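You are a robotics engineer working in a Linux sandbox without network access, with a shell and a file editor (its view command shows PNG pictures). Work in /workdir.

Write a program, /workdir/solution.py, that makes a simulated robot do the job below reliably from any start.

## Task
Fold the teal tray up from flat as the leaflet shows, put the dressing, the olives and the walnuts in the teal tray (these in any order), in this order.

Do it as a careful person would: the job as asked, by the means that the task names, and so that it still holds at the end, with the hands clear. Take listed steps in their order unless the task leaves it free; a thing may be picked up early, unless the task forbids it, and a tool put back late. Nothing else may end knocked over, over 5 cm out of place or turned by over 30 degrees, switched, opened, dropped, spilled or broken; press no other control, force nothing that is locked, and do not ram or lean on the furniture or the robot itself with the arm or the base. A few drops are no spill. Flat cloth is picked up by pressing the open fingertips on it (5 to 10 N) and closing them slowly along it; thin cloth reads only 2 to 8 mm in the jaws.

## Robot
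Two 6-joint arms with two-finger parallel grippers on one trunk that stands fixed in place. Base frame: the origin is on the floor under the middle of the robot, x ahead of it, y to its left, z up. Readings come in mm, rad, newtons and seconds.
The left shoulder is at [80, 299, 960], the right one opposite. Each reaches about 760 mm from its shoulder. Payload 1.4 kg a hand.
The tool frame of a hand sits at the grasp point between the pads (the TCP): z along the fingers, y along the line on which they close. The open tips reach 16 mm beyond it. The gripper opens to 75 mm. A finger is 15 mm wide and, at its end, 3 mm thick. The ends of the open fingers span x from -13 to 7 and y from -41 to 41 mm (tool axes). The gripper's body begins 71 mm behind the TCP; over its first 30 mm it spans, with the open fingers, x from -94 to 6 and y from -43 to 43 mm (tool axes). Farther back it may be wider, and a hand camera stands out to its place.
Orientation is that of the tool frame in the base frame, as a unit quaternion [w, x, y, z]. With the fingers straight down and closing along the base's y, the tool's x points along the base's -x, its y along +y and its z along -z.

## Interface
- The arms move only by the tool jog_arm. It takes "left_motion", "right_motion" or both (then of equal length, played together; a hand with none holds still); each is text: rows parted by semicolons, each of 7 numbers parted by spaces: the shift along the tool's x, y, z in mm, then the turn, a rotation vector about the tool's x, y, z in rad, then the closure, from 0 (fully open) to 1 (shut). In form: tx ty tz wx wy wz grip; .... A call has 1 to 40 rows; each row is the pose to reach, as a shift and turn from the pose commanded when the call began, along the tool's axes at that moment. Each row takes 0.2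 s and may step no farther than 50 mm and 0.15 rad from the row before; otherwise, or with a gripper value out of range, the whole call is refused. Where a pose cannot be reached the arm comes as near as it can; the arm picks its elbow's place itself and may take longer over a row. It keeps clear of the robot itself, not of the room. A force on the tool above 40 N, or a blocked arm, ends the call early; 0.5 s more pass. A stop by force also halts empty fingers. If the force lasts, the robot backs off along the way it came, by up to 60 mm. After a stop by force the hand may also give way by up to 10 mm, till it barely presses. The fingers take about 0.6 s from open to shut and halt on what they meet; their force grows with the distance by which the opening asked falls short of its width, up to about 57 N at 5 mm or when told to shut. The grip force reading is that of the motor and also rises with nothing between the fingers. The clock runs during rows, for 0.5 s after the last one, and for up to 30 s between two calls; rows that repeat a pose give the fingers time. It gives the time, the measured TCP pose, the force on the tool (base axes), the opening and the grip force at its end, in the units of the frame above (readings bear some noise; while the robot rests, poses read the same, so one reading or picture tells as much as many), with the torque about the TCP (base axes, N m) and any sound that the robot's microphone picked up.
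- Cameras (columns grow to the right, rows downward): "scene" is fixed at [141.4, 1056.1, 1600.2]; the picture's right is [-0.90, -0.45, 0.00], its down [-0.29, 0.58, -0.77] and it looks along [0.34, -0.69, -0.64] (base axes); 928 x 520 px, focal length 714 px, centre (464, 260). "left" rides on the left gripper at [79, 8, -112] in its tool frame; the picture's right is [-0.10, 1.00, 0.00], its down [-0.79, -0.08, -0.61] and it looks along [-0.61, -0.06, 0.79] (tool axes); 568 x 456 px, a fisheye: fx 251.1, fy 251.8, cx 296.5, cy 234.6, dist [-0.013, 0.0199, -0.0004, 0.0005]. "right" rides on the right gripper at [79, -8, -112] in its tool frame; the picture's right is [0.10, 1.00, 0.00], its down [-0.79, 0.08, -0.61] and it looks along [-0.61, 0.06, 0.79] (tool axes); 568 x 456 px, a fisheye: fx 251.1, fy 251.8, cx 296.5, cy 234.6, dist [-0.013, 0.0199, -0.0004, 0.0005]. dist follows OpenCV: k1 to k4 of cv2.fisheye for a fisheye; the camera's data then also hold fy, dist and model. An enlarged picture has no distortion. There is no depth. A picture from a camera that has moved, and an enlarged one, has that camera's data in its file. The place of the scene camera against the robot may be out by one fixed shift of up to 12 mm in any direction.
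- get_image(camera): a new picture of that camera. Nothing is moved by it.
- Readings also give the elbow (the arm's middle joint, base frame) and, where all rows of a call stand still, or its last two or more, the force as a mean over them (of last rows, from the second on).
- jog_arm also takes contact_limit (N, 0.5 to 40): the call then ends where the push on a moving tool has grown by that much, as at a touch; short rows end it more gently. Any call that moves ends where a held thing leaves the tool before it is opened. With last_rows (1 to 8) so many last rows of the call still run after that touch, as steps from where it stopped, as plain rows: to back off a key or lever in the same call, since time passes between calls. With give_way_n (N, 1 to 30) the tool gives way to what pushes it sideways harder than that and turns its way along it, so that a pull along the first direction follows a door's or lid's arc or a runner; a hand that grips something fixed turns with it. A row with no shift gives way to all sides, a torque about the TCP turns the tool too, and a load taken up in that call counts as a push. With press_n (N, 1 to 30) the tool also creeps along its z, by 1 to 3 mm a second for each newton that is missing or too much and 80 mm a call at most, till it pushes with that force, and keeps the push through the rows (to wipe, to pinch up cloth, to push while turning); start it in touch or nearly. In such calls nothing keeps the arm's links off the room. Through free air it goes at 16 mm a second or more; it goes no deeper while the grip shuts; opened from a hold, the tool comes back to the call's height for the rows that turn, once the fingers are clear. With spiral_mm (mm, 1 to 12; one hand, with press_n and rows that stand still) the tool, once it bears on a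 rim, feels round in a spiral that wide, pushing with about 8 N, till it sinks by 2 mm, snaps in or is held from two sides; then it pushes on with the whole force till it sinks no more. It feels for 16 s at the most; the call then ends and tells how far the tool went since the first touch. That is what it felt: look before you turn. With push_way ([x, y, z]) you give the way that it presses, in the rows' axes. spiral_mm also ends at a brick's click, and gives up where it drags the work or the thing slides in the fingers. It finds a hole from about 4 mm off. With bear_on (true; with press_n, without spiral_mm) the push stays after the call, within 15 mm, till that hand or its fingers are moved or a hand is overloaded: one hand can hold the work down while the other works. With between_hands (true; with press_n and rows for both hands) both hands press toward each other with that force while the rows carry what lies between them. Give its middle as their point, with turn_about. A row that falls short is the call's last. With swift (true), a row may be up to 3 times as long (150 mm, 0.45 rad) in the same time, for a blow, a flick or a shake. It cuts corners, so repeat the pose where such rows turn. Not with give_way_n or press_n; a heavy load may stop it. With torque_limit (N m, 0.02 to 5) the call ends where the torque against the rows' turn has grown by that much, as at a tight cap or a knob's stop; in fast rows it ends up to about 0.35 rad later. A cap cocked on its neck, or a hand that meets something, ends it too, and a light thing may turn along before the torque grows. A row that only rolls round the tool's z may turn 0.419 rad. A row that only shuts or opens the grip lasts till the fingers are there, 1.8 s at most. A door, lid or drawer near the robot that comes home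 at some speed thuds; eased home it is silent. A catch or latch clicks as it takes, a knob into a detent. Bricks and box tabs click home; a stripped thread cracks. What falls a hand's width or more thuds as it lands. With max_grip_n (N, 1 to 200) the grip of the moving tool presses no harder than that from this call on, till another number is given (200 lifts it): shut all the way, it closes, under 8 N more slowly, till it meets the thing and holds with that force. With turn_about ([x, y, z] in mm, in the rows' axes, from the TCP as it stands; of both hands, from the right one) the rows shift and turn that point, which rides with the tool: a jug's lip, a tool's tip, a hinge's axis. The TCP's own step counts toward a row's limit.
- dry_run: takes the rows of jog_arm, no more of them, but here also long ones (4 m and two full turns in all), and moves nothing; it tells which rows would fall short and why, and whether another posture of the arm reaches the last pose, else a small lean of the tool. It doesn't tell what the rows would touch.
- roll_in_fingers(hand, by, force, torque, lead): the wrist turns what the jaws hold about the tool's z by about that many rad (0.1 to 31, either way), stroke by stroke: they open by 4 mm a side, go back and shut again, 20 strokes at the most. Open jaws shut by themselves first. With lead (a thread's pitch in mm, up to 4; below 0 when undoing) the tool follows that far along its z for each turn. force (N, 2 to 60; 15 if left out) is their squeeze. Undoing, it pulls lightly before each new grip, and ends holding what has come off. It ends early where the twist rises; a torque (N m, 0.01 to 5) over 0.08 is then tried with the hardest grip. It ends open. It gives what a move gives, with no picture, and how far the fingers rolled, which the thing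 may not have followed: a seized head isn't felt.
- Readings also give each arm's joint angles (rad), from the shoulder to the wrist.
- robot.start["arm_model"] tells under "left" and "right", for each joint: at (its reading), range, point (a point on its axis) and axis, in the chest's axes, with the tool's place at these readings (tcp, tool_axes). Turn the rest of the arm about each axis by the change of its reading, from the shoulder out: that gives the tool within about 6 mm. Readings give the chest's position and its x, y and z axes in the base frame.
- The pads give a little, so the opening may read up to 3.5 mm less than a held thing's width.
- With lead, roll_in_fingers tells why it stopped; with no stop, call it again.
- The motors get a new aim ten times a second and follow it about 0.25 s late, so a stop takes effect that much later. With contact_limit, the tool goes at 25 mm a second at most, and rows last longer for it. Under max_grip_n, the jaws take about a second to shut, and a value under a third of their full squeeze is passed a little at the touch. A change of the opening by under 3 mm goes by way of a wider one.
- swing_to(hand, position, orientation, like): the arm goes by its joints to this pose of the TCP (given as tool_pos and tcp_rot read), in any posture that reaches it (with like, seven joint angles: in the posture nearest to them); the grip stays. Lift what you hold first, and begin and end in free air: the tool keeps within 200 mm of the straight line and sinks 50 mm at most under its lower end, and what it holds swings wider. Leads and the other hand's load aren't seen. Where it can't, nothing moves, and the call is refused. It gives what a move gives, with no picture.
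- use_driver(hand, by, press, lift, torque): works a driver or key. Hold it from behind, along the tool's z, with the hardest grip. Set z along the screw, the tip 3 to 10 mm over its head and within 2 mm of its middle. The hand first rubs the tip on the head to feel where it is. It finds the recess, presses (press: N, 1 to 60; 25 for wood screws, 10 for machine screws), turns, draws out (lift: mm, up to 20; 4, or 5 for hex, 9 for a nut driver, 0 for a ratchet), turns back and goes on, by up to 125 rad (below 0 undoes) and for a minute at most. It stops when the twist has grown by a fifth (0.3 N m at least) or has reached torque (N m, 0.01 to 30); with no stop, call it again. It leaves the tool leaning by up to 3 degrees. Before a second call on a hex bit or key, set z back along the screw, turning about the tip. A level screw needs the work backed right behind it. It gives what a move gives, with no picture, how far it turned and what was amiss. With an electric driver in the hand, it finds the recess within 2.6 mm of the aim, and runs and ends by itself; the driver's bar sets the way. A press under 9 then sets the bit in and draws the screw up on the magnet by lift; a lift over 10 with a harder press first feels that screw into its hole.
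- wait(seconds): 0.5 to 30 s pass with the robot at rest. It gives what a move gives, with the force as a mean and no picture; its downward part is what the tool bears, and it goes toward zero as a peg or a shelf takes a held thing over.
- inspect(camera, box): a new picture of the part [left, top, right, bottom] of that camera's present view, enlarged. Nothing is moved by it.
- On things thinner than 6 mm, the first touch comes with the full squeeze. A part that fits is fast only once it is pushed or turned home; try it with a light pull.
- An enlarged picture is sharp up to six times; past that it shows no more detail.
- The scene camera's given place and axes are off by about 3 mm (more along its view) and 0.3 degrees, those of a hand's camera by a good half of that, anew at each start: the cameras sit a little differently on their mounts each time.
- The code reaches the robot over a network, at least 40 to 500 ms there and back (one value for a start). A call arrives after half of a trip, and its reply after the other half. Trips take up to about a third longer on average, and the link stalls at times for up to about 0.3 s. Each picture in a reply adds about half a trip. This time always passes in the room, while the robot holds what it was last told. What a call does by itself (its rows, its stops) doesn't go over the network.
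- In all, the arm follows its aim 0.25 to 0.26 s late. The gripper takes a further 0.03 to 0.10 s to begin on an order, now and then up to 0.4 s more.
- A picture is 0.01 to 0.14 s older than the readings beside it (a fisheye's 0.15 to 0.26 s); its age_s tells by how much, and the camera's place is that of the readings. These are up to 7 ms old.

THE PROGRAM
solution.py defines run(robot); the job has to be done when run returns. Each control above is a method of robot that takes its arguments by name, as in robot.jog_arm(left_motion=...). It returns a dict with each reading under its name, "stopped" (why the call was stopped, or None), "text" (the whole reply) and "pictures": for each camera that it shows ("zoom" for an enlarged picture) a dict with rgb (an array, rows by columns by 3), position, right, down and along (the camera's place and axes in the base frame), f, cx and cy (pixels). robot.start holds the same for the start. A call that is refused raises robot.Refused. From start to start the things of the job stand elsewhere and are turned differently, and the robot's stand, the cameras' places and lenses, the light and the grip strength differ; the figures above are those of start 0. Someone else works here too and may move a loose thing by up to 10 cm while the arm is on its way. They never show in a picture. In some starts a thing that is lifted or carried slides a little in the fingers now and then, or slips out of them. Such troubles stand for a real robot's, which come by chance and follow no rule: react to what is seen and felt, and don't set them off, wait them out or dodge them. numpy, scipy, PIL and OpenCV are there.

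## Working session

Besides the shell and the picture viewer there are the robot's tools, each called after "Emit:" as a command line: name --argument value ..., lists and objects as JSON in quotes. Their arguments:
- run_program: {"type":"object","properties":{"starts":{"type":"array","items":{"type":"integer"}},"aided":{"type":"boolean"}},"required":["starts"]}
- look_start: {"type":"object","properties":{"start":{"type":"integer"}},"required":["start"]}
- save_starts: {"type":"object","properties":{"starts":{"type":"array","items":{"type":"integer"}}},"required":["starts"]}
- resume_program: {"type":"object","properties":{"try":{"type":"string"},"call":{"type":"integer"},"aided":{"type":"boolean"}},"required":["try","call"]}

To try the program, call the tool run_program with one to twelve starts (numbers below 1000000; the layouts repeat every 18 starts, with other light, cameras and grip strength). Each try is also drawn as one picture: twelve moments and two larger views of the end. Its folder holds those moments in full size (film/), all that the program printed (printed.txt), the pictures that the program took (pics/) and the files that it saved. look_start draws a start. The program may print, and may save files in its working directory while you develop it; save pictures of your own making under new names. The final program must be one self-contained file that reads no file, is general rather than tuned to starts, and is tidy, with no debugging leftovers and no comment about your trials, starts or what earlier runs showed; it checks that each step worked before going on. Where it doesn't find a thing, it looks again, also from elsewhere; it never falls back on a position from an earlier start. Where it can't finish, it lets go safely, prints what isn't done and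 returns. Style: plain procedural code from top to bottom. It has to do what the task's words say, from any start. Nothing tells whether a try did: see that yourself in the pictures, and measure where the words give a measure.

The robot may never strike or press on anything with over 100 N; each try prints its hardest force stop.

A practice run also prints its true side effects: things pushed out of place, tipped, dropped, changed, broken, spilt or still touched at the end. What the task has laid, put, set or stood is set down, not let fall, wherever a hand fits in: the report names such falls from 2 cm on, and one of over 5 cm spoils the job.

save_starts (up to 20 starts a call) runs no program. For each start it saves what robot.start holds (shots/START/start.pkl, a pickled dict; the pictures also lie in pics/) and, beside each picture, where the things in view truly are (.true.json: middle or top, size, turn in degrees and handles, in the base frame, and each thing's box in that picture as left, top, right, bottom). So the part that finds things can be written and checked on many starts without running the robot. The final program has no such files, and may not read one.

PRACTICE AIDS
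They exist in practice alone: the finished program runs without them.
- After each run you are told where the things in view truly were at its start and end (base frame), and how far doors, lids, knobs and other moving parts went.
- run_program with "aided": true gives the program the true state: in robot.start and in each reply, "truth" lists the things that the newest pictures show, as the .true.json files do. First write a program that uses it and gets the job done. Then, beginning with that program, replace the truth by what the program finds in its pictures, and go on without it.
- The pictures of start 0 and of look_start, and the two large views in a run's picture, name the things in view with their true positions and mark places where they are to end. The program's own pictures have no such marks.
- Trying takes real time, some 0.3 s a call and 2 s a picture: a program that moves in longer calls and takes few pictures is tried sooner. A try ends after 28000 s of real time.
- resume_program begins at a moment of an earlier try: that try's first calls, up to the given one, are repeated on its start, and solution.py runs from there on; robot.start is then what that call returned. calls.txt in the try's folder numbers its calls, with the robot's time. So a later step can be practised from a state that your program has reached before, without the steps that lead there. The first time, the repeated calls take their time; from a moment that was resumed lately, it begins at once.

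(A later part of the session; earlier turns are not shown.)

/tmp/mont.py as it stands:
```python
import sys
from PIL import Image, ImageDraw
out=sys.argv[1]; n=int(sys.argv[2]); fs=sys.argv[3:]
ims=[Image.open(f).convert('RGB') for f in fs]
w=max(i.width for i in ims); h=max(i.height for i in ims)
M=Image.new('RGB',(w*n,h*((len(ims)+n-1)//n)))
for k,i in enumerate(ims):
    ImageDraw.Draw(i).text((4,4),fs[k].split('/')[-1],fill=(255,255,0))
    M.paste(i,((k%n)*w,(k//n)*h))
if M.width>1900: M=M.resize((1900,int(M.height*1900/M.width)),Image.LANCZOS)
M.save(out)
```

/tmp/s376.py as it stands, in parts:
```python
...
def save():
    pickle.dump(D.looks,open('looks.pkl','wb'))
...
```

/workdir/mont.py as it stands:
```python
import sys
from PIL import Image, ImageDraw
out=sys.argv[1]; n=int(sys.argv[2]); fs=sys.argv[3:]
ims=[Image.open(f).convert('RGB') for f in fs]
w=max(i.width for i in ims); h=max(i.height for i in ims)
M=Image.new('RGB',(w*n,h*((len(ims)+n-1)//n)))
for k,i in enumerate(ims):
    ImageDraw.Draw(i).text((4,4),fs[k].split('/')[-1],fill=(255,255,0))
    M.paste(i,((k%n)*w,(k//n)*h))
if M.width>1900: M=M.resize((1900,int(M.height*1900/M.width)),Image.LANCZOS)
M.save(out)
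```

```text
start 403: the program ran to its end; ended at 863 s after 413 calls; force stops 0; side effects: none; picture: runs/105_start403/film.png
truly, at the start (base frame, mm): teal tray middle [329.0, 133.0, 741.0], turned 44.0 degrees; dressing middle [361.0, -265.0, 796.0], turned 50.0 degrees; teal tray inside top [326.0, 136.0, 742.0], turned 44.0 degrees; olives middle [440.0, -248.0, 790.0], turned 58.0 degrees; walnuts middle [518.0, -231.0, 783.0], turned 66.0 degrees; teal tray back wall middle [283.0, 182.0, 741.0], turned to -0.0 degrees (shut 90.0, open 0.0); teal tray front wall middle [376.0, 85.0, 741.0], turned to -0.0 degrees (shut 90.0, open 0.0); teal tray left outer wall middle [238.0, 46.0, 741.0], turned to 0.0 degrees (shut 90.0, open 0.0); teal tray left back ear middle [196.0, 96.0, 741.0], turned to 0.0 degrees (shut 90.0, open 0.0); teal tray left front ear middle [286.0, 1.0, 741.0], turned to 0.0 degrees (shut 90.0, open 0.0); teal tray left wall top middle [221.0, 29.0, 741.0], turned to -0.0 degrees (shut 90.0, open 0.0); prep board middle [440.0, -248.0, 746.0], turned 102.0 degrees; teal tray right outer wall middle [421.0, 221.0, 741.0], turned to 0.0 degrees (shut 90.0, open 0.0); teal tray right back ear middle [372.0, 265.0, 741.0], turned to 0.0 degrees (shut 90.0, open 0.0); teal tray left inner wall middle [204.0, 14.0, 741.0], turned to -0.0 degrees (shut 90.0, open 0.0); teal tray right front ear middle [463.0, 171.0, 741.0], turned to 0.0 degrees (shut 90.0, open 0.0)
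truly, at the end (base frame, mm): teal tray middle [372.0, 135.0, 741.0], turned 80.0 degrees; dressing middle [372.0, 186.0, 786.0], turned 90.0 degrees; teal tray inside top [368.0, 136.0, 742.0], turned 80.0 degrees; olives middle [366.0, 127.0, 780.0], turned 123.0 degrees; walnuts middle [360.0, 72.0, 773.0], turned 130.0 degrees; teal tray right wall top middle [390.0, 238.0, 783.0], turned to 95.3 degrees (shut 90.0, open 0.0); teal tray right outer wall middle [390.0, 240.0, 762.0], turned to 89.3 degrees (shut 90.0, open 0.0); prep board middle [440.0, -248.0, 746.0], turned 102.0 degrees; teal tray right inner wall middle [389.0, 235.0, 762.0], turned to 83.7 degrees (shut 90.0, open 0.0); teal tray left wall top middle [353.0, 33.0, 783.0], turned to 89.1 degrees (shut 90.0, open 0.0); teal tray left outer wall middle [353.0, 31.0, 762.0], turned to 89.3 degrees (shut 90.0, open 0.0); teal tray left back ear middle [327.0, 38.0, 760.0], turned to 89.3 degrees (shut 90.0, open 0.0); teal tray left inner wall middle [354.0, 36.0, 763.0], turned to 89.9 degrees (shut 90.0, open 0.0); teal tray left front ear middle [381.0, 29.0, 761.0], turned to 89.3 degrees (shut 90.0, open 0.0); teal tray back wall middle [326.0, 144.0, 762.0], turned to 89.6 degrees (shut 90.0, open 0.0); teal tray front wall middle [418.0, 127.0, 762.0], turned to 88.0 degrees (shut 90.0, open 0.0)
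truly, parts that move: teal tray back wall turns from 90 (shut) to 0 (open) degrees: -0 at the start, -0.1 to 148 on the way, 89.6 at the end; teal tray front wall turns from 90 (shut) to 0 (open) degrees: -0 at the start, -0 to 146.5 on the way, 88 at the end; teal tray left outer wall turns from 90 (shut) to 0 (open) degrees: 0 at the start, -0.1 to 90.8 on the way, 89.3 at the end; teal tray left back ear turns from 90 (shut) to 0 (open) degrees: 0 at the start, -26.1 to 150.4 on the way, 89.3 at the end; teal tray left front ear turns from 90 (shut) to 0 (open) degrees: 0 at the start, -21.6 to 172 on the way, 89.3 at the end; teal tray left wall top turns from 90 (shut) to 0 (open) degrees: -0 at the start, -0 to 100.9 on the way, 89.1 at the end; teal tray right outer wall turns from 90 (shut) to 0 (open) degrees: 0 at the start, -0.7 to 90.7 on the way, 89.3 at the end; teal tray right back ear turns from 90 (shut) to 0 (open) degrees: 0 at the start, -26.1 to 169.2 on the way, 89.3 at the end

start 404: the program ran to its end; ended at 933 s after 507 calls; force stops 0; side effects: none; picture: runs/105_start404/film.png
truly, at the start (base frame, mm): teal tray middle [460.0, 258.0, 741.0], turned -109.0 degrees; dressing middle [440.0, -151.0, 796.0], turned 12.0 degrees; teal tray inside top [463.0, 257.0, 742.0], turned -109.0 degrees; olives middle [512.0, -186.0, 790.0], turned 20.0 degrees; walnuts middle [584.0, -220.0, 783.0], turned 28.0 degrees; teal tray right front ear middle [358.0, 164.0, 741.0], turned to 0.0 degrees (shut 90.0, open 0.0); teal tray front wall middle [396.0, 280.0, 741.0], turned to -0.0 degrees (shut 90.0, open 0.0); teal tray right outer wall middle [418.0, 138.0, 741.0], turned to 0.0 degrees (shut 90.0, open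 0.0); teal tray right wall top middle [410.0, 116.0, 741.0], turned to -0.0 degrees (shut 90.0, open 0.0); teal tray right inner wall middle [403.0, 95.0, 741.0], turned to -0.0 degrees (shut 90.0, open 0.0); teal tray right back ear middle [481.0, 121.0, 741.0], turned to 0.0 degrees (shut 90.0, open 0.0); teal tray back wall middle [523.0, 236.0, 741.0], turned to -0.0 degrees (shut 90.0, open 0.0); teal tray left front ear middle [438.0, 396.0, 741.0], turned to 0.0 degrees (shut 90.0, open 0.0); teal tray left outer wall middle [501.0, 378.0, 741.0], turned to 0.0 degrees (shut 90.0, open 0.0); teal tray left wall top middle [509.0, 400.0, 741.0], turned to -0.0 degrees (shut 90.0, open 0.0); teal tray left back ear middle [561.0, 353.0, 741.0], turned to 0.0 degrees (shut 90.0, open 0.0)
truly, at the end (base frame, mm): teal tray middle [380.0, 144.0, 741.0], turned -104.0 degrees; dressing middle [395.0, 188.0, 786.0], turned 54.0 degrees; teal tray inside top [384.0, 143.0, 742.0], turned -104.0 degrees; olives middle [381.0, 132.0, 780.0], turned 71.0 degrees; walnuts middle [367.0, 74.0, 773.0], turned 84.0 degrees; teal tray left wall top middle [404.0, 245.0, 783.0], turned to 87.5 degrees (shut 90.0, open 0.0); teal tray left outer wall middle [405.0, 247.0, 762.0], turned to 89.3 degrees (shut 90.0, open 0.0); teal tray left inner wall middle [404.0, 242.0, 763.0], turned to 91.5 degrees (shut 90.0, open 0.0); teal tray right wall top middle [356.0, 43.0, 783.0], turned to 89.8 degrees (shut 90.0, open 0.0); teal tray right outer wall middle [355.0, 41.0, 762.0], turned to 89.3 degrees (shut 90.0, open 0.0); teal tray right inner wall middle [356.0, 46.0, 763.0], turned to 89.2 degrees (shut 90.0, open 0.0); teal tray right back ear middle [382.0, 37.0,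 761.0], turned to 89.3 degrees (shut 90.0, open 0.0); prep board middle [512.0, -186.0, 746.0], turned 64.0 degrees; teal tray front wall middle [335.0, 155.0, 762.0], turned to 90.1 degrees (shut 90.0, open 0.0); teal tray back wall middle [425.0, 133.0, 762.0], turned to 88.5 degrees (shut 90.0, open 0.0)
truly, parts that move: teal tray right front ear turns from 90 (shut) to 0 (open) degrees: 0 at the start, -27.7 to 147.1 on the way, 89.3 at the end; teal tray front wall turns from 90 (shut) to 0 (open) degrees: -0 at the start, -0 to 149.2 on the way, 90.1 at the end; teal tray right outer wall turns from 90 (shut) to 0 (open) degrees: 0 at the start, -0.1 to 90.7 on the way, 89.3 at the end; teal tray right wall top turns from 90 (shut) to 0 (open) degrees: -0 at the start, -0 to 103.2 on the way, 89.8 at the end; teal tray right inner wall turns from 90 (shut) to 0 (open) degrees: -0 at the start, -0 to 107.4 on the way, 89.2 at the end; teal tray right back ear turns from 90 (shut) to 0 (open) degrees: 0 at the start, -27.7 to 172 on the way, 89.3 at the end; teal tray back wall turns from 90 (shut) to 0 (open) degrees: -0 at the start, -0 to 149.3 on the way, 88.5 at the end; teal tray left front ear turns from 90 (shut) to 0 (open) degrees: 0 at the start, -27.7 to 172 on the way, 89.4 at the end

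start 405: the program ran to its end; ended at 957 s after 422 calls; force stops 0; side effects: none; picture: runs/105_start405/film.png
truly, at the start (base frame, mm): teal tray middle [440.0, 118.0, 741.0], turned 82.0 degrees; dressing middle [433.0, -237.0, 796.0], turned 107.0 degrees; teal tray inside top [436.0, 118.0, 742.0], turned 82.0 degrees; olives middle [462.0, -163.0, 790.0], turned 115.0 degrees; walnuts middle [491.0, -88.0, 783.0], turned 123.0 degrees; teal tray back wall middle [373.0, 127.0, 741.0], turned to -0.0 degrees (shut 90.0, open 0.0); teal tray right back ear middle [392.0, 248.0, 741.0], turned to -0.0 degrees (shut 90.0, open 0.0); teal tray right outer wall middle [457.0, 244.0, 741.0], turned to 0.0 degrees (shut 90.0, open 0.0); teal tray right wall top middle [460.0, 267.0, 741.0], turned to -0.0 degrees (shut 90.0, open 0.0); teal tray right inner wall middle [463.0, 289.0, 741.0], turned to -0.0 degrees (shut 90.0, open 0.0); teal tray right front ear middle [521.0, 230.0, 741.0], turned to 0.0 degrees (shut 90.0, open 0.0); teal tray front wall middle [506.0, 109.0, 741.0], turned to -0.0 degrees (shut 90.0, open 0.0); teal tray left back ear middle [359.0, 5.0, 741.0], turned to 0.0 degrees (shut 90.0, open 0.0); teal tray left outer wall middle [423.0, -8.0, 741.0], turned to -0.0 degrees (shut 90.0, open 0.0); teal tray left wall top middle [419.0, -31.0, 741.0], turned to 0.0 degrees (shut 90.0, open 0.0); teal tray left front ear middle [488.0, -12.0, 741.0], turned to 0.0 degrees (shut 90.0, open 0.0)
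truly, at the end (base frame, mm): teal tray middle [385.0, 194.0, 741.0], turned 75.0 degrees; dressing middle [403.0, 245.0, 786.0], turned 159.0 degrees; teal tray inside top [381.0, 195.0, 742.0], turned 75.0 degrees; olives middle [385.0, 183.0, 780.0], turned 158.0 degrees; walnuts middle [366.0, 132.0, 773.0], turned 159.0 degrees; teal tray right wall top middle [413.0, 294.0, 783.0], turned to 89.8 degrees (shut 90.0, open 0.0); teal tray right outer wall middle [413.0, 296.0, 762.0], turned to 89.3 degrees (shut 90.0, open 0.0); teal tray right inner wall middle [412.0, 291.0, 763.0], turned to 89.2 degrees (shut 90.0, open 0.0); prep board middle [462.0, -163.0, 746.0], turned 159.0 degrees; teal tray back wall middle [341.0, 206.0, 762.0], turned to 90.0 degrees (shut 90.0, open 0.0); teal tray left wall top middle [358.0, 94.0, 783.0], turned to 88.5 degrees (shut 90.0, open 0.0); teal tray front wall middle [429.0, 182.0, 762.0], turned to 90.3 degrees (shut 90.0, open 0.0); teal tray left outer wall middle [357.0, 92.0, 762.0], turned to 89.3 degrees (shut 90.0, open 0.0); teal tray left front ear middle [383.0, 87.0, 760.0], turned to 89.4 degrees (shut 90.0, open 0.0); teal tray left inner wall middle [358.0, 96.0, 763.0], turned to 90.5 degrees (shut 90.0, open 0.0)
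truly, parts that move: teal tray back wall turns from 90 (shut) to 0 (open) degrees: -0 at the start, -0.5 to 148.7 on the way, 90 at the end; teal tray right back ear turns from 90 (shut) to 0 (open) degrees: -0 at the start, -27.8 to 164.2 on the way, 89.3 at the end; teal tray right outer wall turns from 90 (shut) to 0 (open) degrees: 0 at the start, 0 to 90.7 on the way, 89.3 at the end; teal tray right wall top turns from 90 (shut) to 0 (open) degrees: -0 at the start, -0 to 104 on the way, 89.8 at the end; teal tray right inner wall turns from 90 (shut) to 0 (open) degrees: -0 at the start, -0 to 104.3 on the way, 89.2 at the end; teal tray right front ear turns from 90 (shut) to 0 (open) degrees: 0 at the start, -12.9 to 160.2 on the way, 89.4 at the end; teal tray front wall turns from 90 (shut) to 0 (open) degrees: -0 at the start, -0 to 143.5 on the way, 90.3 at the end; teal tray left back ear turns from 90 (shut) to 0 (open) degrees: 0 at the start, -27.8 to 161 on the way, 89.3 at the end

start 406: the program ran to its end; ended at 782 s after 413 calls; force stops 0; side effects: none; picture: runs/105_start406/film.png
truly, at the start (base frame, mm): teal tray middle [375.0, 18.0, 741.0], turned 94.0 degrees; dressing middle [318.0, -372.0, 796.0], turned 51.0 degrees; teal tray inside top [371.0, 18.0, 742.0], turned 94.0 degrees; olives middle [396.0, -354.0, 790.0], turned 59.0 degrees; walnuts middle [474.0, -336.0, 783.0], turned 67.0 degrees; teal tray back wall middle [308.0, 14.0, 741.0], turned to -0.0 degrees (shut 90.0, open 0.0); teal tray right back ear middle [302.0, 136.0, 741.0], turned to 0.0 degrees (shut 90.0, open 0.0); prep board middle [396.0, -354.0, 746.0], turned 103.0 degrees; teal tray left back ear middle [318.0,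 -108.0, 741.0], turned to 0.0 degrees (shut 90.0, open 0.0); teal tray right outer wall middle [367.0, 145.0, 741.0], turned to 0.0 degrees (shut 90.0, open 0.0); teal tray front wall middle [442.0, 23.0, 741.0], turned to -0.0 degrees (shut 90.0, open 0.0); teal tray left outer wall middle [383.0, -108.0, 741.0], turned to 0.0 degrees (shut 90.0, open 0.0); teal tray right wall top middle [365.0, 168.0, 741.0], turned to -0.0 degrees (shut 90.0, open 0.0); teal tray left wall top middle [385.0, -132.0, 741.0], turned to -0.0 degrees (shut 90.0, open 0.0); teal tray right inner wall middle [364.0, 191.0, 741.0], turned to -0.0 degrees (shut 90.0, open 0.0); teal tray right front ear middle [432.0, 145.0, 741.0], turned to 0.0 degrees (shut 90.0, open 0.0)
truly, at the end (base frame, mm): teal tray middle [359.0, 135.0, 741.0], turned 75.0 degrees; dressing middle [370.0, 187.0, 786.0], turned 97.0 degrees; teal tray inside top [355.0, 136.0, 742.0], turned 75.0 degrees; olives middle [354.0, 128.0, 780.0], turned 125.0 degrees; walnuts middle [343.0, 73.0, 773.0], turned 139.0 degrees; teal tray right wall top middle [386.0, 235.0, 783.0], turned to 92.5 degrees (shut 90.0, open 0.0); teal tray right outer wall middle [386.0, 238.0, 762.0], turned to 89.3 degrees (shut 90.0, open 0.0); teal tray right inner wall middle [385.0, 233.0, 762.0], turned to 86.5 degrees (shut 90.0, open 0.0); teal tray left wall top middle [333.0, 35.0, 783.0], turned to 91.7 degrees (shut 90.0, open 0.0); teal tray left outer wall middle [332.0, 33.0, 762.0], turned to 89.3 degrees (shut 90.0, open 0.0); prep board middle [396.0, -354.0, 746.0], turned 103.0 degrees; teal tray left front ear middle [359.0, 28.0, 760.0], turned to 89.3 degrees (shut 90.0, open 0.0); teal tray left inner wall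 middle [334.0, 37.0, 762.0], turned to 87.3 degrees (shut 90.0, open 0.0); teal tray back wall middle [315.0, 147.0, 762.0], turned to 89.9 degrees (shut 90.0, open 0.0); teal tray front wall middle [404.0, 123.0, 762.0], turned to 89.2 degrees (shut 90.0, open 0.0); tray leaflet middle [579.0, 167.0, 873.0], turned -83.0 degrees
truly, parts that move: teal tray back wall turns from 90 (shut) to 0 (open) degrees: -0 at the start, -0.1 to 146.9 on the way, 89.9 at the end; teal tray right back ear turns from 90 (shut) to 0 (open) degrees: 0 at the start, -22.8 to 160.5 on the way, 89.3 at the end; teal tray left back ear turns from 90 (shut) to 0 (open) degrees: 0 at the start, -22.8 to 168.9 on the way, 89.3 at the end; teal tray right outer wall turns from 90 (shut) to 0 (open) degrees: 0 at the start, -1 to 90.7 on the way, 89.3 at the end; teal tray front wall turns from 90 (shut) to 0 (open) degrees: -0 at the start, -0 to 142.1 on the way, 89.2 at the end; teal tray left outer wall turns from 90 (shut) to 0 (open) degrees: 0 at the start, 0 to 90.7 on the way, 89.3 at the end; teal tray right wall top turns from 90 (shut) to 0 (open) degrees: -0 at the start, -0.1 to 102.2 on the way, 92.5 at the end; teal tray left wall top turns from 90 (shut) to 0 (open) degrees: -0 at the start, -0 to 103.7 on the way, 91.7 at the end

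start 407: the program ran to its end; ended at 817 s after 451 calls; force stops 0; side effects: none; picture: runs/105_start407/film.png
truly, at the start (base frame, mm): teal tray middle [461.0, 333.0, 741.0], turned -101.0 degrees; dressing middle [530.0, -128.0, 796.0], turned -132.0 degrees; teal tray inside top [465.0, 333.0, 742.0], turned -101.0 degrees; olives middle [451.0, -142.0, 790.0], turned -124.0 degrees; walnuts middle [372.0, -155.0, 783.0], turned -116.0 degrees; teal tray right front ear middle [373.0, 226.0, 741.0], turned to 0.0 degrees (shut 90.0, open 0.0); teal tray front wall middle [395.0, 347.0, 741.0], turned to -0.0 degrees (shut 90.0, open 0.0); teal tray right outer wall middle [436.0, 209.0, 741.0], turned to 0.0 degrees (shut 90.0, open 0.0); teal tray right wall top middle [431.0, 186.0, 741.0], turned to -0.0 degrees (shut 90.0, open 0.0); teal tray right inner wall middle [427.0, 164.0, 741.0], turned to -0.0 degrees (shut 90.0, open 0.0); teal tray left front ear middle [421.0, 466.0, 741.0], turned to 0.0 degrees (shut 90.0, open 0.0); teal tray right back ear middle [501.0, 200.0, 741.0], turned to 0.0 degrees (shut 90.0, open 0.0); teal tray back wall middle [527.0, 320.0, 741.0], turned to -0.0 degrees (shut 90.0, open 0.0); teal tray left outer wall middle [486.0, 458.0, 741.0], turned to 0.0 degrees (shut 90.0, open 0.0); teal tray left wall top middle [491.0, 481.0, 741.0], turned to -0.0 degrees (shut 90.0, open 0.0); teal tray left inner wall middle [495.0, 503.0, 741.0], turned to -0.0 degrees (shut 90.0, open 0.0)
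truly, at the end (base frame, mm): teal tray middle [356.0, 142.0, 741.0], turned -104.0 degrees; dressing middle [338.0, 69.0, 786.0], turned -85.0 degrees; teal tray inside top [360.0, 141.0, 742.0], turned -104.0 degrees; olives middle [351.0, 129.0, 780.0], turned -79.0 degrees; walnuts middle [366.0, 193.0, 773.0], turned -85.0 degrees; teal tray left wall top middle [381.0, 243.0, 783.0], turned to 89.2 degrees (shut 90.0, open 0.0); teal tray left outer wall middle [382.0, 245.0, 762.0], turned to 89.3 degrees (shut 90.0, open 0.0); teal tray left inner wall middle [380.0, 240.0, 763.0], turned to 89.8 degrees (shut 90.0, open 0.0); prep board middle [451.0, -141.0, 746.0], turned -80.0 degrees; teal tray right wall top middle [331.0, 41.0, 783.0], turned to 91.5 degrees (shut 90.0, open 0.0); teal tray right outer wall middle [330.0, 39.0, 762.0], turned to 89.3 degrees (shut 90.0, open 0.0); teal tray right inner wall middle [332.0, 44.0, 762.0], turned to 87.5 degrees (shut 90.0, open 0.0); teal tray front wall middle [312.0, 153.0, 762.0], turned to 90.9 degrees (shut 90.0, open 0.0); teal tray back wall middle [400.0, 131.0, 762.0], turned to 90.3 degrees (shut 90.0, open 0.0)
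truly, parts that move: teal tray right front ear turns from 90 (shut) to 0 (open) degrees: 0 at the start, -14 to 168.9 on the way, 89.4 at the end; teal tray front wall turns from 90 (shut) to 0 (open) degrees: -0 at the start, -0.1 to 144.1 on the way, 90.9 at the end; teal tray right outer wall turns from 90 (shut) to 0 (open) degrees: 0 at the start, -0.1 to 90.8 on the way, 89.3 at the end; teal tray right wall top turns from 90 (shut) to 0 (open) degrees: -0 at the start, -0 to 100.9 on the way, 91.5 at the end; teal tray right inner wall turns from 90 (shut) to 0 (open) degrees: -0 at the start, -0 to 100.9 on the way, 87.5 at the end; teal tray left front ear turns from 90 (shut) to 0 (open) degrees: 0 at the start, -14 to 158.6 on the way, 89.4 at the end; teal tray right back ear turns from 90 (shut) to 0 (open) degrees: 0 at the start, -27.7 to 166.5 on the way, 89.4 at the end; teal tray back wall turns from 90 (shut) to 0 (open) degrees: -0 at the start, -0 to 149.5 on the way, 90.3 at the end

start 408: the program ran to its end; ended at 787 s after 424 calls; force stops 0; side effects: none; picture: runs/105_start408/film.png
truly, at the start (base frame, mm): teal tray middle [459.0, 199.0, 741.0], turned 102.0 degrees; dressing middle [464.0, -181.0, 796.0], turned -150.0 degrees; teal tray inside top [455.0, 198.0, 742.0], turned 102.0 degrees; olives middle [385.0, -170.0, 790.0], turned -142.0 degrees; walnuts middle [306.0, -159.0, 783.0], turned -134.0 degrees; teal tray back wall middle [393.0, 185.0, 741.0], turned to -0.0 degrees (shut 90.0, open 0.0); teal tray right back ear middle [370.0, 305.0, 741.0], turned to 0.0 degrees (shut 90.0, open 0.0); teal tray right outer wall middle [433.0, 323.0, 741.0], turned to 0.0 degrees (shut 90.0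, open 0.0); teal tray right wall top middle [428.0, 346.0, 741.0], turned to -0.0 degrees (shut 90.0, open 0.0); teal tray right inner wall middle [423.0, 368.0, 741.0], turned to -0.0 degrees (shut 90.0, open 0.0); teal tray left back ear middle [420.0, 65.0, 741.0], turned to 0.0 degrees (shut 90.0, open 0.0); teal tray right front ear middle [497.0, 332.0, 741.0], turned to 0.0 degrees (shut 90.0, open 0.0); teal tray front wall middle [524.0, 213.0, 741.0], turned to -0.0 degrees (shut 90.0, open 0.0); teal tray left outer wall middle [485.0, 75.0, 741.0], turned to 0.0 degrees (shut 90.0, open 0.0); teal tray left wall top middle [490.0, 52.0, 741.0], turned to -0.0 degrees (shut 90.0, open 0.0); teal tray left inner wall middle [494.0, 30.0, 741.0], turned to -0.0 degrees (shut 90.0, open 0.0)
truly, at the end (base frame, mm): teal tray middle [361.0, 148.0, 741.0], turned 76.0 degrees; dressing middle [345.0, 81.0, 786.0], turned -99.0 degrees; teal tray inside top [357.0, 149.0, 742.0], turned 76.0 degrees; olives middle [358.0, 143.0, 780.0], turned -108.0 degrees; walnuts middle [368.0, 198.0, 773.0], turned -131.0 degrees; prep board middle [385.0, -170.0, 746.0], turned -98.0 degrees; teal tray right wall top middle [386.0, 249.0, 783.0], turned to 88.6 degrees (shut 90.0, open 0.0); teal tray right outer wall middle [387.0, 251.0, 762.0], turned to 89.3 degrees (shut 90.0, open 0.0); teal tray right inner wall middle [385.0, 246.0, 763.0], turned to 90.4 degrees (shut 90.0, open 0.0); teal tray left wall top middle [337.0, 47.0, 783.0], turned to 87.9 degrees (shut 90.0, open 0.0); teal tray left outer wall middle [336.0, 45.0, 762.0], turned to 89.3 degrees (shut 90.0, open 0.0); teal tray left front ear middle [363.0, 41.0, 760.0], turned to 89.4 degrees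 (shut 90.0, open 0.0); teal tray left inner wall middle [337.0, 50.0, 763.0], turned to 91.1 degrees (shut 90.0, open 0.0); teal tray back wall middle [317.0, 159.0, 762.0], turned to 90.3 degrees (shut 90.0, open 0.0); teal tray front wall middle [406.0, 137.0, 762.0], turned to 90.3 degrees (shut 90.0, open 0.0)
truly, parts that move: teal tray back wall turns from 90 (shut) to 0 (open) degrees: -0 at the start, -0 to 152.9 on the way, 90.3 at the end; teal tray right back ear turns from 90 (shut) to 0 (open) degrees: 0 at the start, -43.2 to 167.5 on the way, 89.4 at the end; teal tray right outer wall turns from 90 (shut) to 0 (open) degrees: 0 at the start, -0.1 to 90.7 on the way, 89.3 at the end; teal tray right wall top turns from 90 (shut) to 0 (open) degrees: -0 at the start, -0 to 103.6 on the way, 88.6 at the end; teal tray right inner wall turns from 90 (shut) to 0 (open) degrees: -0 at the start, -0 to 108 on the way, 90.4 at the end; teal tray left back ear turns from 90 (shut) to 0 (open) degrees: 0 at the start, -43.2 to 154.2 on the way, 89.4 at the end; teal tray right front ear turns from 90 (shut) to 0 (open) degrees: 0 at the start, -25.2 to 153.3 on the way, 89.4 at the end; teal tray front wall turns from 90 (shut) to 0 (open) degrees: -0 at the start, -0 to 147.8 on the way, 90.3 at the end

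start 409: the program ran to its end; ended at 930 s after 495 calls; force stops 1, the hardest at 40 N; side effects: none; picture: runs/105_start409/film.png
truly, at the start (base frame, mm): teal tray middle [405.0, 236.0, 741.0], turned -121.0 degrees; dressing middle [511.0, -84.0, 796.0], turned -60.0 degrees; teal tray inside top [408.0, 234.0, 742.0], turned -121.0 degrees; olives middle [499.0, -163.0, 790.0], turned -52.0 degrees; walnuts middle [487.0, -242.0, 783.0], turned -44.0 degrees; teal tray right front ear middle [285.0, 165.0, 741.0], turned to 0.0 degrees (shut 90.0, open 0.0); teal tray right outer wall middle [339.0, 127.0, 741.0], turned to 0.0 degrees (shut 90.0, open 0.0); teal tray right wall top middle [327.0, 108.0, 741.0], turned to -0.0 degrees (shut 90.0, open 0.0); teal tray right inner wall middle [315.0, 88.0, 741.0], turned to -0.0 degrees (shut 90.0, open 0.0); teal tray front wall middle [348.0, 271.0, 741.0], turned to -0.0 degrees (shut 90.0, open 0.0); teal tray right back ear middle [397.0, 97.0, 741.0], turned to 0.0 degrees (shut 90.0, open 0.0); teal tray back wall middle [462.0, 201.0, 741.0], turned to -0.0 degrees (shut 90.0, open 0.0); teal tray left front ear middle [413.0, 374.0, 741.0], turned to 0.0 degrees (shut 90.0, open 0.0); teal tray left outer wall middle [471.0, 344.0, 741.0], turned to 0.0 degrees (shut 90.0, open 0.0); teal tray left back ear middle [525.0, 306.0, 741.0], turned to 0.0 degrees (shut 90.0, open 0.0); teal tray left wall top middle [484.0, 364.0, 741.0], turned to -0.0 degrees (shut 90.0, open 0.0)
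truly, at the end (base frame, mm): teal tray middle [354.0, 137.0, 741.0], turned -104.0 degrees; dressing middle [338.0, 70.0, 786.0], turned -22.0 degrees; teal tray inside top [358.0, 136.0, 742.0], turned -104.0 degrees; olives middle [355.0, 129.0, 780.0], turned -5.0 degrees; walnuts middle [368.0, 186.0, 773.0], turned 11.0 degrees; teal tray left wall top middle [379.0, 238.0, 783.0], turned to 90.3 degrees (shut 90.0, open 0.0); teal tray left outer wall middle [380.0, 240.0, 762.0], turned to 89.3 degrees (shut 90.0, open 0.0); teal tray left inner wall middle [378.0, 235.0, 763.0], turned to 88.7 degrees (shut 90.0, open 0.0); teal tray right wall top middle [329.0, 36.0, 783.0], turned to 89.4 degrees (shut 90.0, open 0.0); teal tray right outer wall middle [329.0, 34.0, 762.0], turned to 89.3 degrees (shut 90.0, open 0.0); teal tray right back ear middle [355.0, 30.0, 760.0], turned to 89.3 degrees (shut 90.0, open 0.0); teal tray right inner wall middle [330.0, 39.0, 763.0], turned to 89.6 degrees (shut 90.0, open 0.0); prep board middle [499.0, -163.0, 746.0], turned -8.0 degrees; teal tray front wall middle [309.0, 148.0, 762.0], turned to 89.5 degrees (shut 90.0, open 0.0); teal tray back wall middle [399.0, 126.0, 762.0], turned to 89.5 degrees (shut 90.0, open 0.0)
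truly, parts that move: teal tray right front ear turns from 90 (shut) to 0 (open) degrees: 0 at the start, -14.6 to 167.7 on the way, 89.3 at the end; teal tray right outer wall turns from 90 (shut) to 0 (open) degrees: 0 at the start, -0.1 to 90.7 on the way, 89.3 at the end; teal tray right wall top turns from 90 (shut) to 0 (open) degrees: -0 at the start, -0 to 103.6 on the way, 89.4 at the end; teal tray right inner wall turns from 90 (shut) to 0 (open) degrees: -0 at the start, -0 to 106.5 on the way, 89.6 at the end; teal tray front wall turns from 90 (shut) to 0 (open) degrees: -0 at the start, -0.1 to 144.4 on the way, 89.5 at the end; teal tray right back ear turns from 90 (shut) to 0 (open) degrees: 0 at the start, -15.9 to 160.8 on the way, 89.3 at the end; teal tray back wall turns from 90 (shut) to 0 (open) degrees: -0 at the start, -0 to 144.7 on the way, 89.5 at the end; teal tray left front ear turns from 90 (shut) to 0 (open) degrees: 0 at the start, -14.6 to 154.2 on the way, 89.3 at the end

start 410: the program ran to its end; ended at 812 s after 416 calls; force stops 0; side effects: none; picture: runs/105_start410/film.png
truly, at the start (base frame, mm): teal tray middle [371.0, -4.0, 741.0], turned -76.0 degrees; dressing middle [418.0, -269.0, 796.0], turned -73.0 degrees; teal tray inside top [375.0, -3.0, 742.0], turned -76.0 degrees; olives middle [389.0, -344.0, 790.0], turned -65.0 degrees; walnuts middle [360.0, -418.0, 783.0], turned -57.0 degrees; teal tray front wall middle [306.0, -20.0, 741.0], turned to -0.0 degrees (shut 90.0, open 0.0); teal tray left front ear middle [277.0, 99.0, 741.0], turned to 0.0 degrees (shut 90.0, open 0.0); teal tray left outer wall middle [340.0, 119.0, 741.0], turned to 0.0 degrees (shut 90.0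, open 0.0); teal tray left wall top middle [334.0, 142.0, 741.0], turned to -0.0 degrees (shut 90.0, open 0.0); teal tray left inner wall middle [328.0, 164.0, 741.0], turned to -0.0 degrees (shut 90.0, open 0.0); teal tray left back ear middle [404.0, 131.0, 741.0], turned to 0.0 degrees (shut 90.0, open 0.0); teal tray back wall middle [436.0, 13.0, 741.0], turned to -0.0 degrees (shut 90.0, open 0.0); teal tray right front ear middle [338.0, -139.0, 741.0], turned to 0.0 degrees (shut 90.0, open 0.0); teal tray right outer wall middle [402.0, -127.0, 741.0], turned to 0.0 degrees (shut 90.0, open 0.0); prep board middle [389.0, -344.0, 746.0], turned -21.0 degrees; teal tray right wall top middle [408.0, -150.0, 741.0], turned to -0.0 degrees (shut 90.0, open 0.0)
truly, at the end (base frame, mm): teal tray middle [367.0, 141.0, 741.0], turned -100.0 degrees; dressing middle [353.0, 70.0, 786.0], turned -7.0 degrees; teal tray inside top [371.0, 141.0, 742.0], turned -100.0 degrees; olives middle [359.0, 132.0, 780.0], turned -2.0 degrees; walnuts middle [370.0, 196.0, 773.0], turned 23.0 degrees; teal tray left wall top middle [385.0, 244.0, 783.0], turned to 88.7 degrees (shut 90.0, open 0.0); teal tray left outer wall middle [386.0, 246.0, 762.0], turned to 89.3 degrees (shut 90.0, open 0.0); teal tray left inner wall middle [385.0, 241.0, 763.0], turned to 90.3 degrees (shut 90.0, open 0.0); teal tray right wall top middle [349.0, 39.0, 783.0], turned to 88.6 degrees (shut 90.0, open 0.0); prep board middle [389.0, -343.0, 746.0], turned -21.0 degrees; teal tray right outer wall middle [349.0, 37.0, 762.0], turned to 89.3 degrees (shut 90.0, open 0.0); teal tray right inner wall middle [350.0, 42.0, 763.0], turned to 90.4 degrees (shut 90.0, open 0.0); teal tray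 right back ear middle [375.0, 35.0, 760.0], turned to 89.4 degrees (shut 90.0, open 0.0); teal tray front wall middle [322.0, 149.0, 762.0], turned to 89.9 degrees (shut 90.0, open 0.0); teal tray back wall middle [412.0, 133.0, 762.0], turned to 90.4 degrees (shut 90.0, open 0.0)
truly, parts that move: teal tray front wall turns from 90 (shut) to 0 (open) degrees: -0 at the start, -0.1 to 151.5 on the way, 89.9 at the end; teal tray left front ear turns from 90 (shut) to 0 (open) degrees: 0 at the start, -37 to 170.3 on the way, 89.3 at the end; teal tray left outer wall turns from 90 (shut) to 0 (open) degrees: 0 at the start, -0.1 to 90.7 on the way, 89.3 at the end; teal tray left wall top turns from 90 (shut) to 0 (open) degrees: -0 at the start, -0 to 103.5 on the way, 88.7 at the end; teal tray left inner wall turns from 90 (shut) to 0 (open) degrees: -0 at the start, -0 to 108.3 on the way, 90.3 at the end; teal tray left back ear turns from 90 (shut) to 0 (open) degrees: 0 at the start, -13.4 to 157.6 on the way, 89.4 at the end; teal tray back wall turns from 90 (shut) to 0 (open) degrees: -0 at the start, -0 to 143.8 on the way, 90.4 at the end; teal tray right front ear turns from 90 (shut) to 0 (open) degrees: 0 at the start, -37 to 157.6 on the way, 89.3 at the end

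start 411: the program ran to its end; ended at 788 s after 418 calls; force stops 1, the hardest at 41 N; side effects: none; picture: runs/105_start411/film.png
truly, at the start (base frame, mm): teal tray middle [482.0, 46.0, 741.0], turned -51.0 degrees; dressing middle [743.0, -198.0, 796.0], turned -138.0 degrees; teal tray inside top [485.0, 48.0, 742.0], turned -51.0 degrees; olives middle [663.0, -203.0, 790.0], turned -130.0 degrees; walnuts middle [584.0, -208.0, 783.0], turned -122.0 degrees; teal tray left front ear middle [354.0, 100.0, 741.0], turned to 0.0 degrees (shut 90.0, open 0.0); teal tray left inner wall middle [373.0, 181.0, 741.0], turned to -0.0 degrees (shut 90.0, open 0.0); teal tray left wall top middle [388.0, 163.0, 741.0], turned to -0.0 degrees (shut 90.0, open 0.0); teal tray left outer wall middle [402.0, 145.0, 741.0], turned to 0.0 degrees (shut 90.0, open 0.0); teal tray front wall middle [429.0, 4.0, 741.0], turned to -0.0 degrees (shut 90.0, open 0.0); teal tray left back ear middle [456.0, 182.0, 741.0], turned to 0.0 degrees (shut 90.0, open 0.0); teal tray right front ear middle [507.0, -91.0, 741.0], turned to 0.0 degrees (shut 90.0, open 0.0); teal tray back wall middle [534.0, 88.0, 741.0], turned to -0.0 degrees (shut 90.0, open 0.0); teal tray right outer wall middle [561.0, -53.0, 741.0], turned to 0.0 degrees (shut 90.0, open 0.0); teal tray right wall top middle [576.0, -72.0, 741.0], turned to -0.0 degrees (shut 90.0, open 0.0); teal tray right inner wall middle [590.0, -89.0, 741.0], turned to -0.0 degrees (shut 90.0, open 0.0)
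truly, at the end (base frame, mm): teal tray middle [384.0, 149.0, 741.0], turned -104.0 degrees; dressing middle [371.0, 82.0, 786.0], turned -82.0 degrees; teal tray inside top [388.0, 148.0, 742.0], turned -104.0 degrees; olives middle [382.0, 143.0, 780.0], turned -73.0 degrees; walnuts middle [399.0, 199.0, 773.0], turned -67.0 degrees; teal tray left wall top middle [410.0, 249.0, 783.0], turned to 86.8 degrees (shut 90.0, open 0.0); teal tray left outer wall middle [410.0, 252.0, 762.0], turned to 89.3 degrees (shut 90.0, open 0.0); teal tray left inner wall middle [409.0, 247.0, 763.0], turned to 92.2 degrees (shut 90.0, open 0.0); teal tray right wall top middle [358.0, 48.0, 783.0], turned to 87.2 degrees (shut 90.0, open 0.0); teal tray right outer wall middle [358.0, 46.0, 762.0], turned to 89.3 degrees (shut 90.0, open 0.0); teal tray right inner wall middle [359.0, 51.0, 763.0], turned to 91.8 degrees (shut 90.0, open 0.0); teal tray right back ear middle [384.0, 42.0, 760.0], turned to 89.3 degrees (shut 90.0, open 0.0); teal tray front wall middle [340.0, 160.0, 762.0], turned to 90.2 degrees (shut 90.0, open 0.0); teal tray back wall middle [429.0, 137.0, 762.0], turned to 89.6 degrees (shut 90.0, open 0.0); prep board middle [663.0, -203.0, 746.0], turned -87.0 degrees
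truly, parts that move: teal tray left front ear turns from 90 (shut) to 0 (open) degrees: 0 at the start, -22.8 to 162.7 on the way, 89.4 at the end; teal tray left inner wall turns from 90 (shut) to 0 (open) degrees: -0 at the start, -0 to 109.8 on the way, 92.2 at the end; teal tray left wall top turns from 90 (shut) to 0 (open) degrees: -0 at the start, -0 to 104.1 on the way, 86.8 at the end; teal tray left outer wall turns from 90 (shut) to 0 (open) degrees: 0 at the start, -0.1 to 90.6 on the way, 89.3 at the end; teal tray front wall turns from 90 (shut) to 0 (open) degrees: -0 at the start, -0.1 to 146.9 on the way, 90.2 at the end; teal tray left back ear turns from 90 (shut) to 0 (open) degrees: 0 at the start, -20.5 to 156.2 on the way, 89.3 at the end; teal tray right front ear turns from 90 (shut) to 0 (open) degrees: 0 at the start, -22.8 to 158.3 on the way, 89.4 at the end; teal tray back wall turns from 90 (shut) to 0 (open) degrees: -0 at the start, -0 to 146.1 on the way, 89.6 at the end
```

```bash
cd /workdir; wc -c runs/105_*/printed.txt; cat runs/105_*/printed.txt; ls runs/105_start403/film; ls *.png | head -40; cp solution.py solution_v105.py
```

```text
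0 runs/105_start400/printed.txt
0 runs/105_start401/printed.txt
0 runs/105_start402/printed.txt
0 runs/105_start403/printed.txt
0 runs/105_start404/printed.txt
0 runs/105_start405/printed.txt
0 runs/105_start406/printed.txt
0 runs/105_start407/printed.txt
0 runs/105_start408/printed.txt
0 runs/105_start409/printed.txt
0 runs/105_start410/printed.txt
0 runs/105_start411/printed.txt
0 total
00_0s.png
01_38s.png
02_68s.png
03_108s.png
04_151s.png
05_190s.png
06_276s.png
07_345s.png
08_479s.png
09_664s.png
10_742s.png
11_863s.pngls: cannot access '*.png': No such file or directory
```

View /workdir/runs/105_start403/film.png

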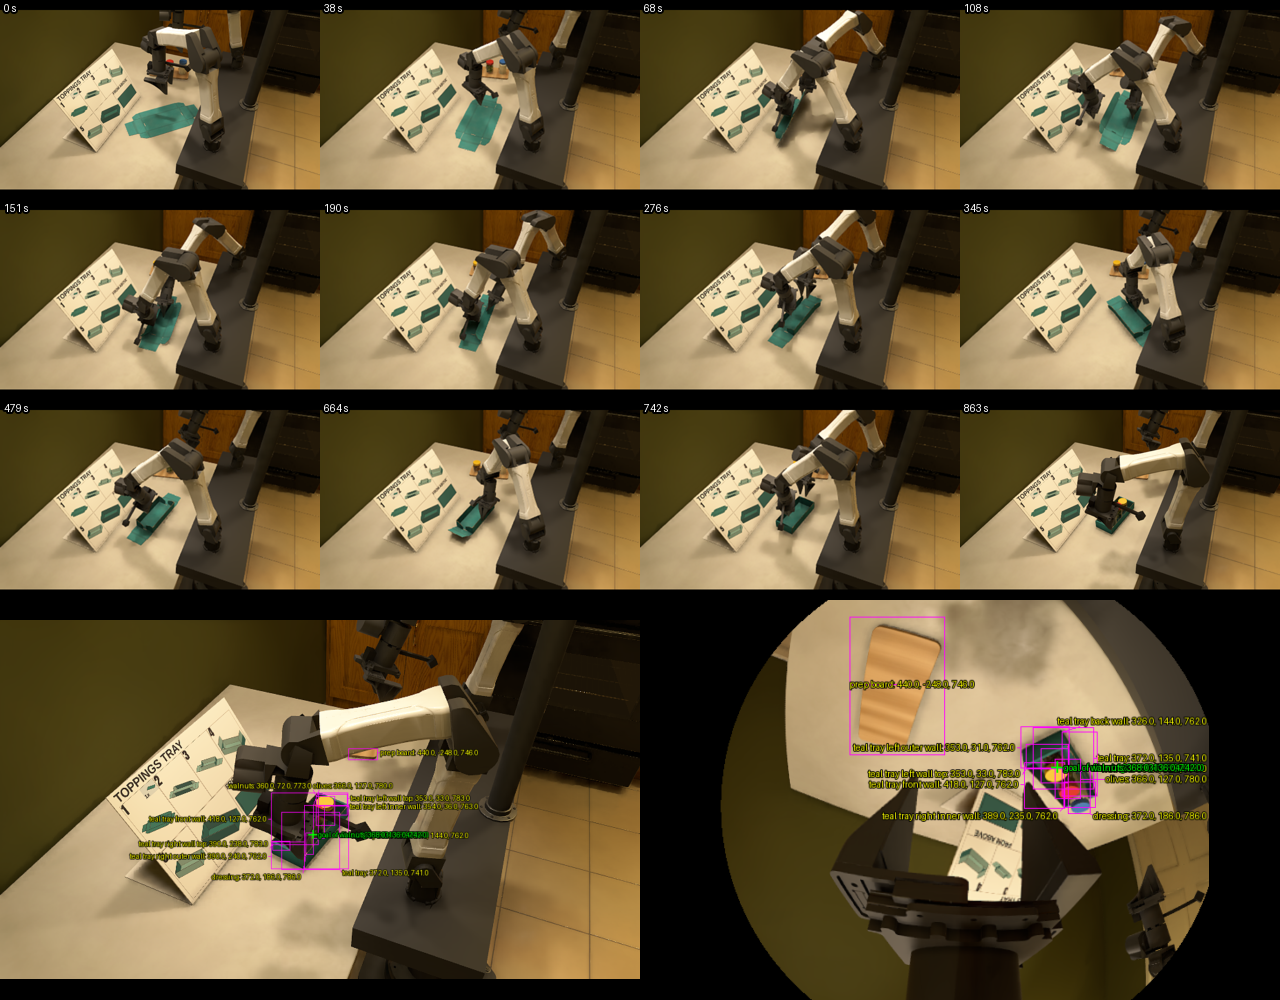

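```bash
cd /workdir; ls; python3 -c "
from PIL import Image
im=Image.open('runs/105_start403/film/00_0s.png'); print(im.size)
W,H=im.size
im.crop((int(W*0.15),int(H*0.22),int(W*0.47),int(H*0.8))).rotate(-38,expand=True,resample=Image.BICUBIC).resize((1100,1100),Image.LANCZOS).save('/tmp/leaf.png')"; ls /tmp/*leaf* runs/00[2-4]*/pics/*zoom*.png 2>/dev/null
```

```text
__pycache__
dev
lb.sh
lg.sh
mont.py
pic.py
pics
runs
shots
solution.py
solution_v105.py
src
src_bak1
src_bak2
src_bak3
src_bak4
src_bak5
src_bak6
start0
(640, 400)
/tmp/leaf.png
runs/002_start12/pics/001_zoom.png
runs/002_start12/pics/002_zoom.png
runs/002_start12/pics/003_zoom.png
runs/002_start12/pics/004_zoom.png
runs/002_start12/pics/005_zoom.png
runs/002_start12/pics/007_zoom.png
runs/003_start12/pics/003_zoom.png
runs/003_start12/pics/004_zoom.png
runs/003_start12/pics/007_zoom.png
runs/003_start12/pics/008_zoom.png
runs/003_start12/pics/011_zoom.png
runs/003_start12/pics/012_zoom.png
runs/003_start12/pics/015_zoom.png
runs/003_start12/pics/016_zoom.png
runs/004_start2/pics/008_zoom.png
runs/004_start2/pics/019_zoom.png
runs/004_start2/pics/026_zoom.png
runs/004_start2/pics/038_zoom.png
runs/004_start2/pics/046_zoom.png
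runs/004_start2/pics/058_zoom.png
runs/004_start2/pics/065_zoom.png
```

```bash
cd /workdir; python3 mont.py /tmp/m.png 3 runs/002_start12/pics/00[1-7]_zoom.png; python3 -c "
from PIL import Image; print(Image.open('/tmp/m.png').size)"
```

```text
(1900, 775)
```

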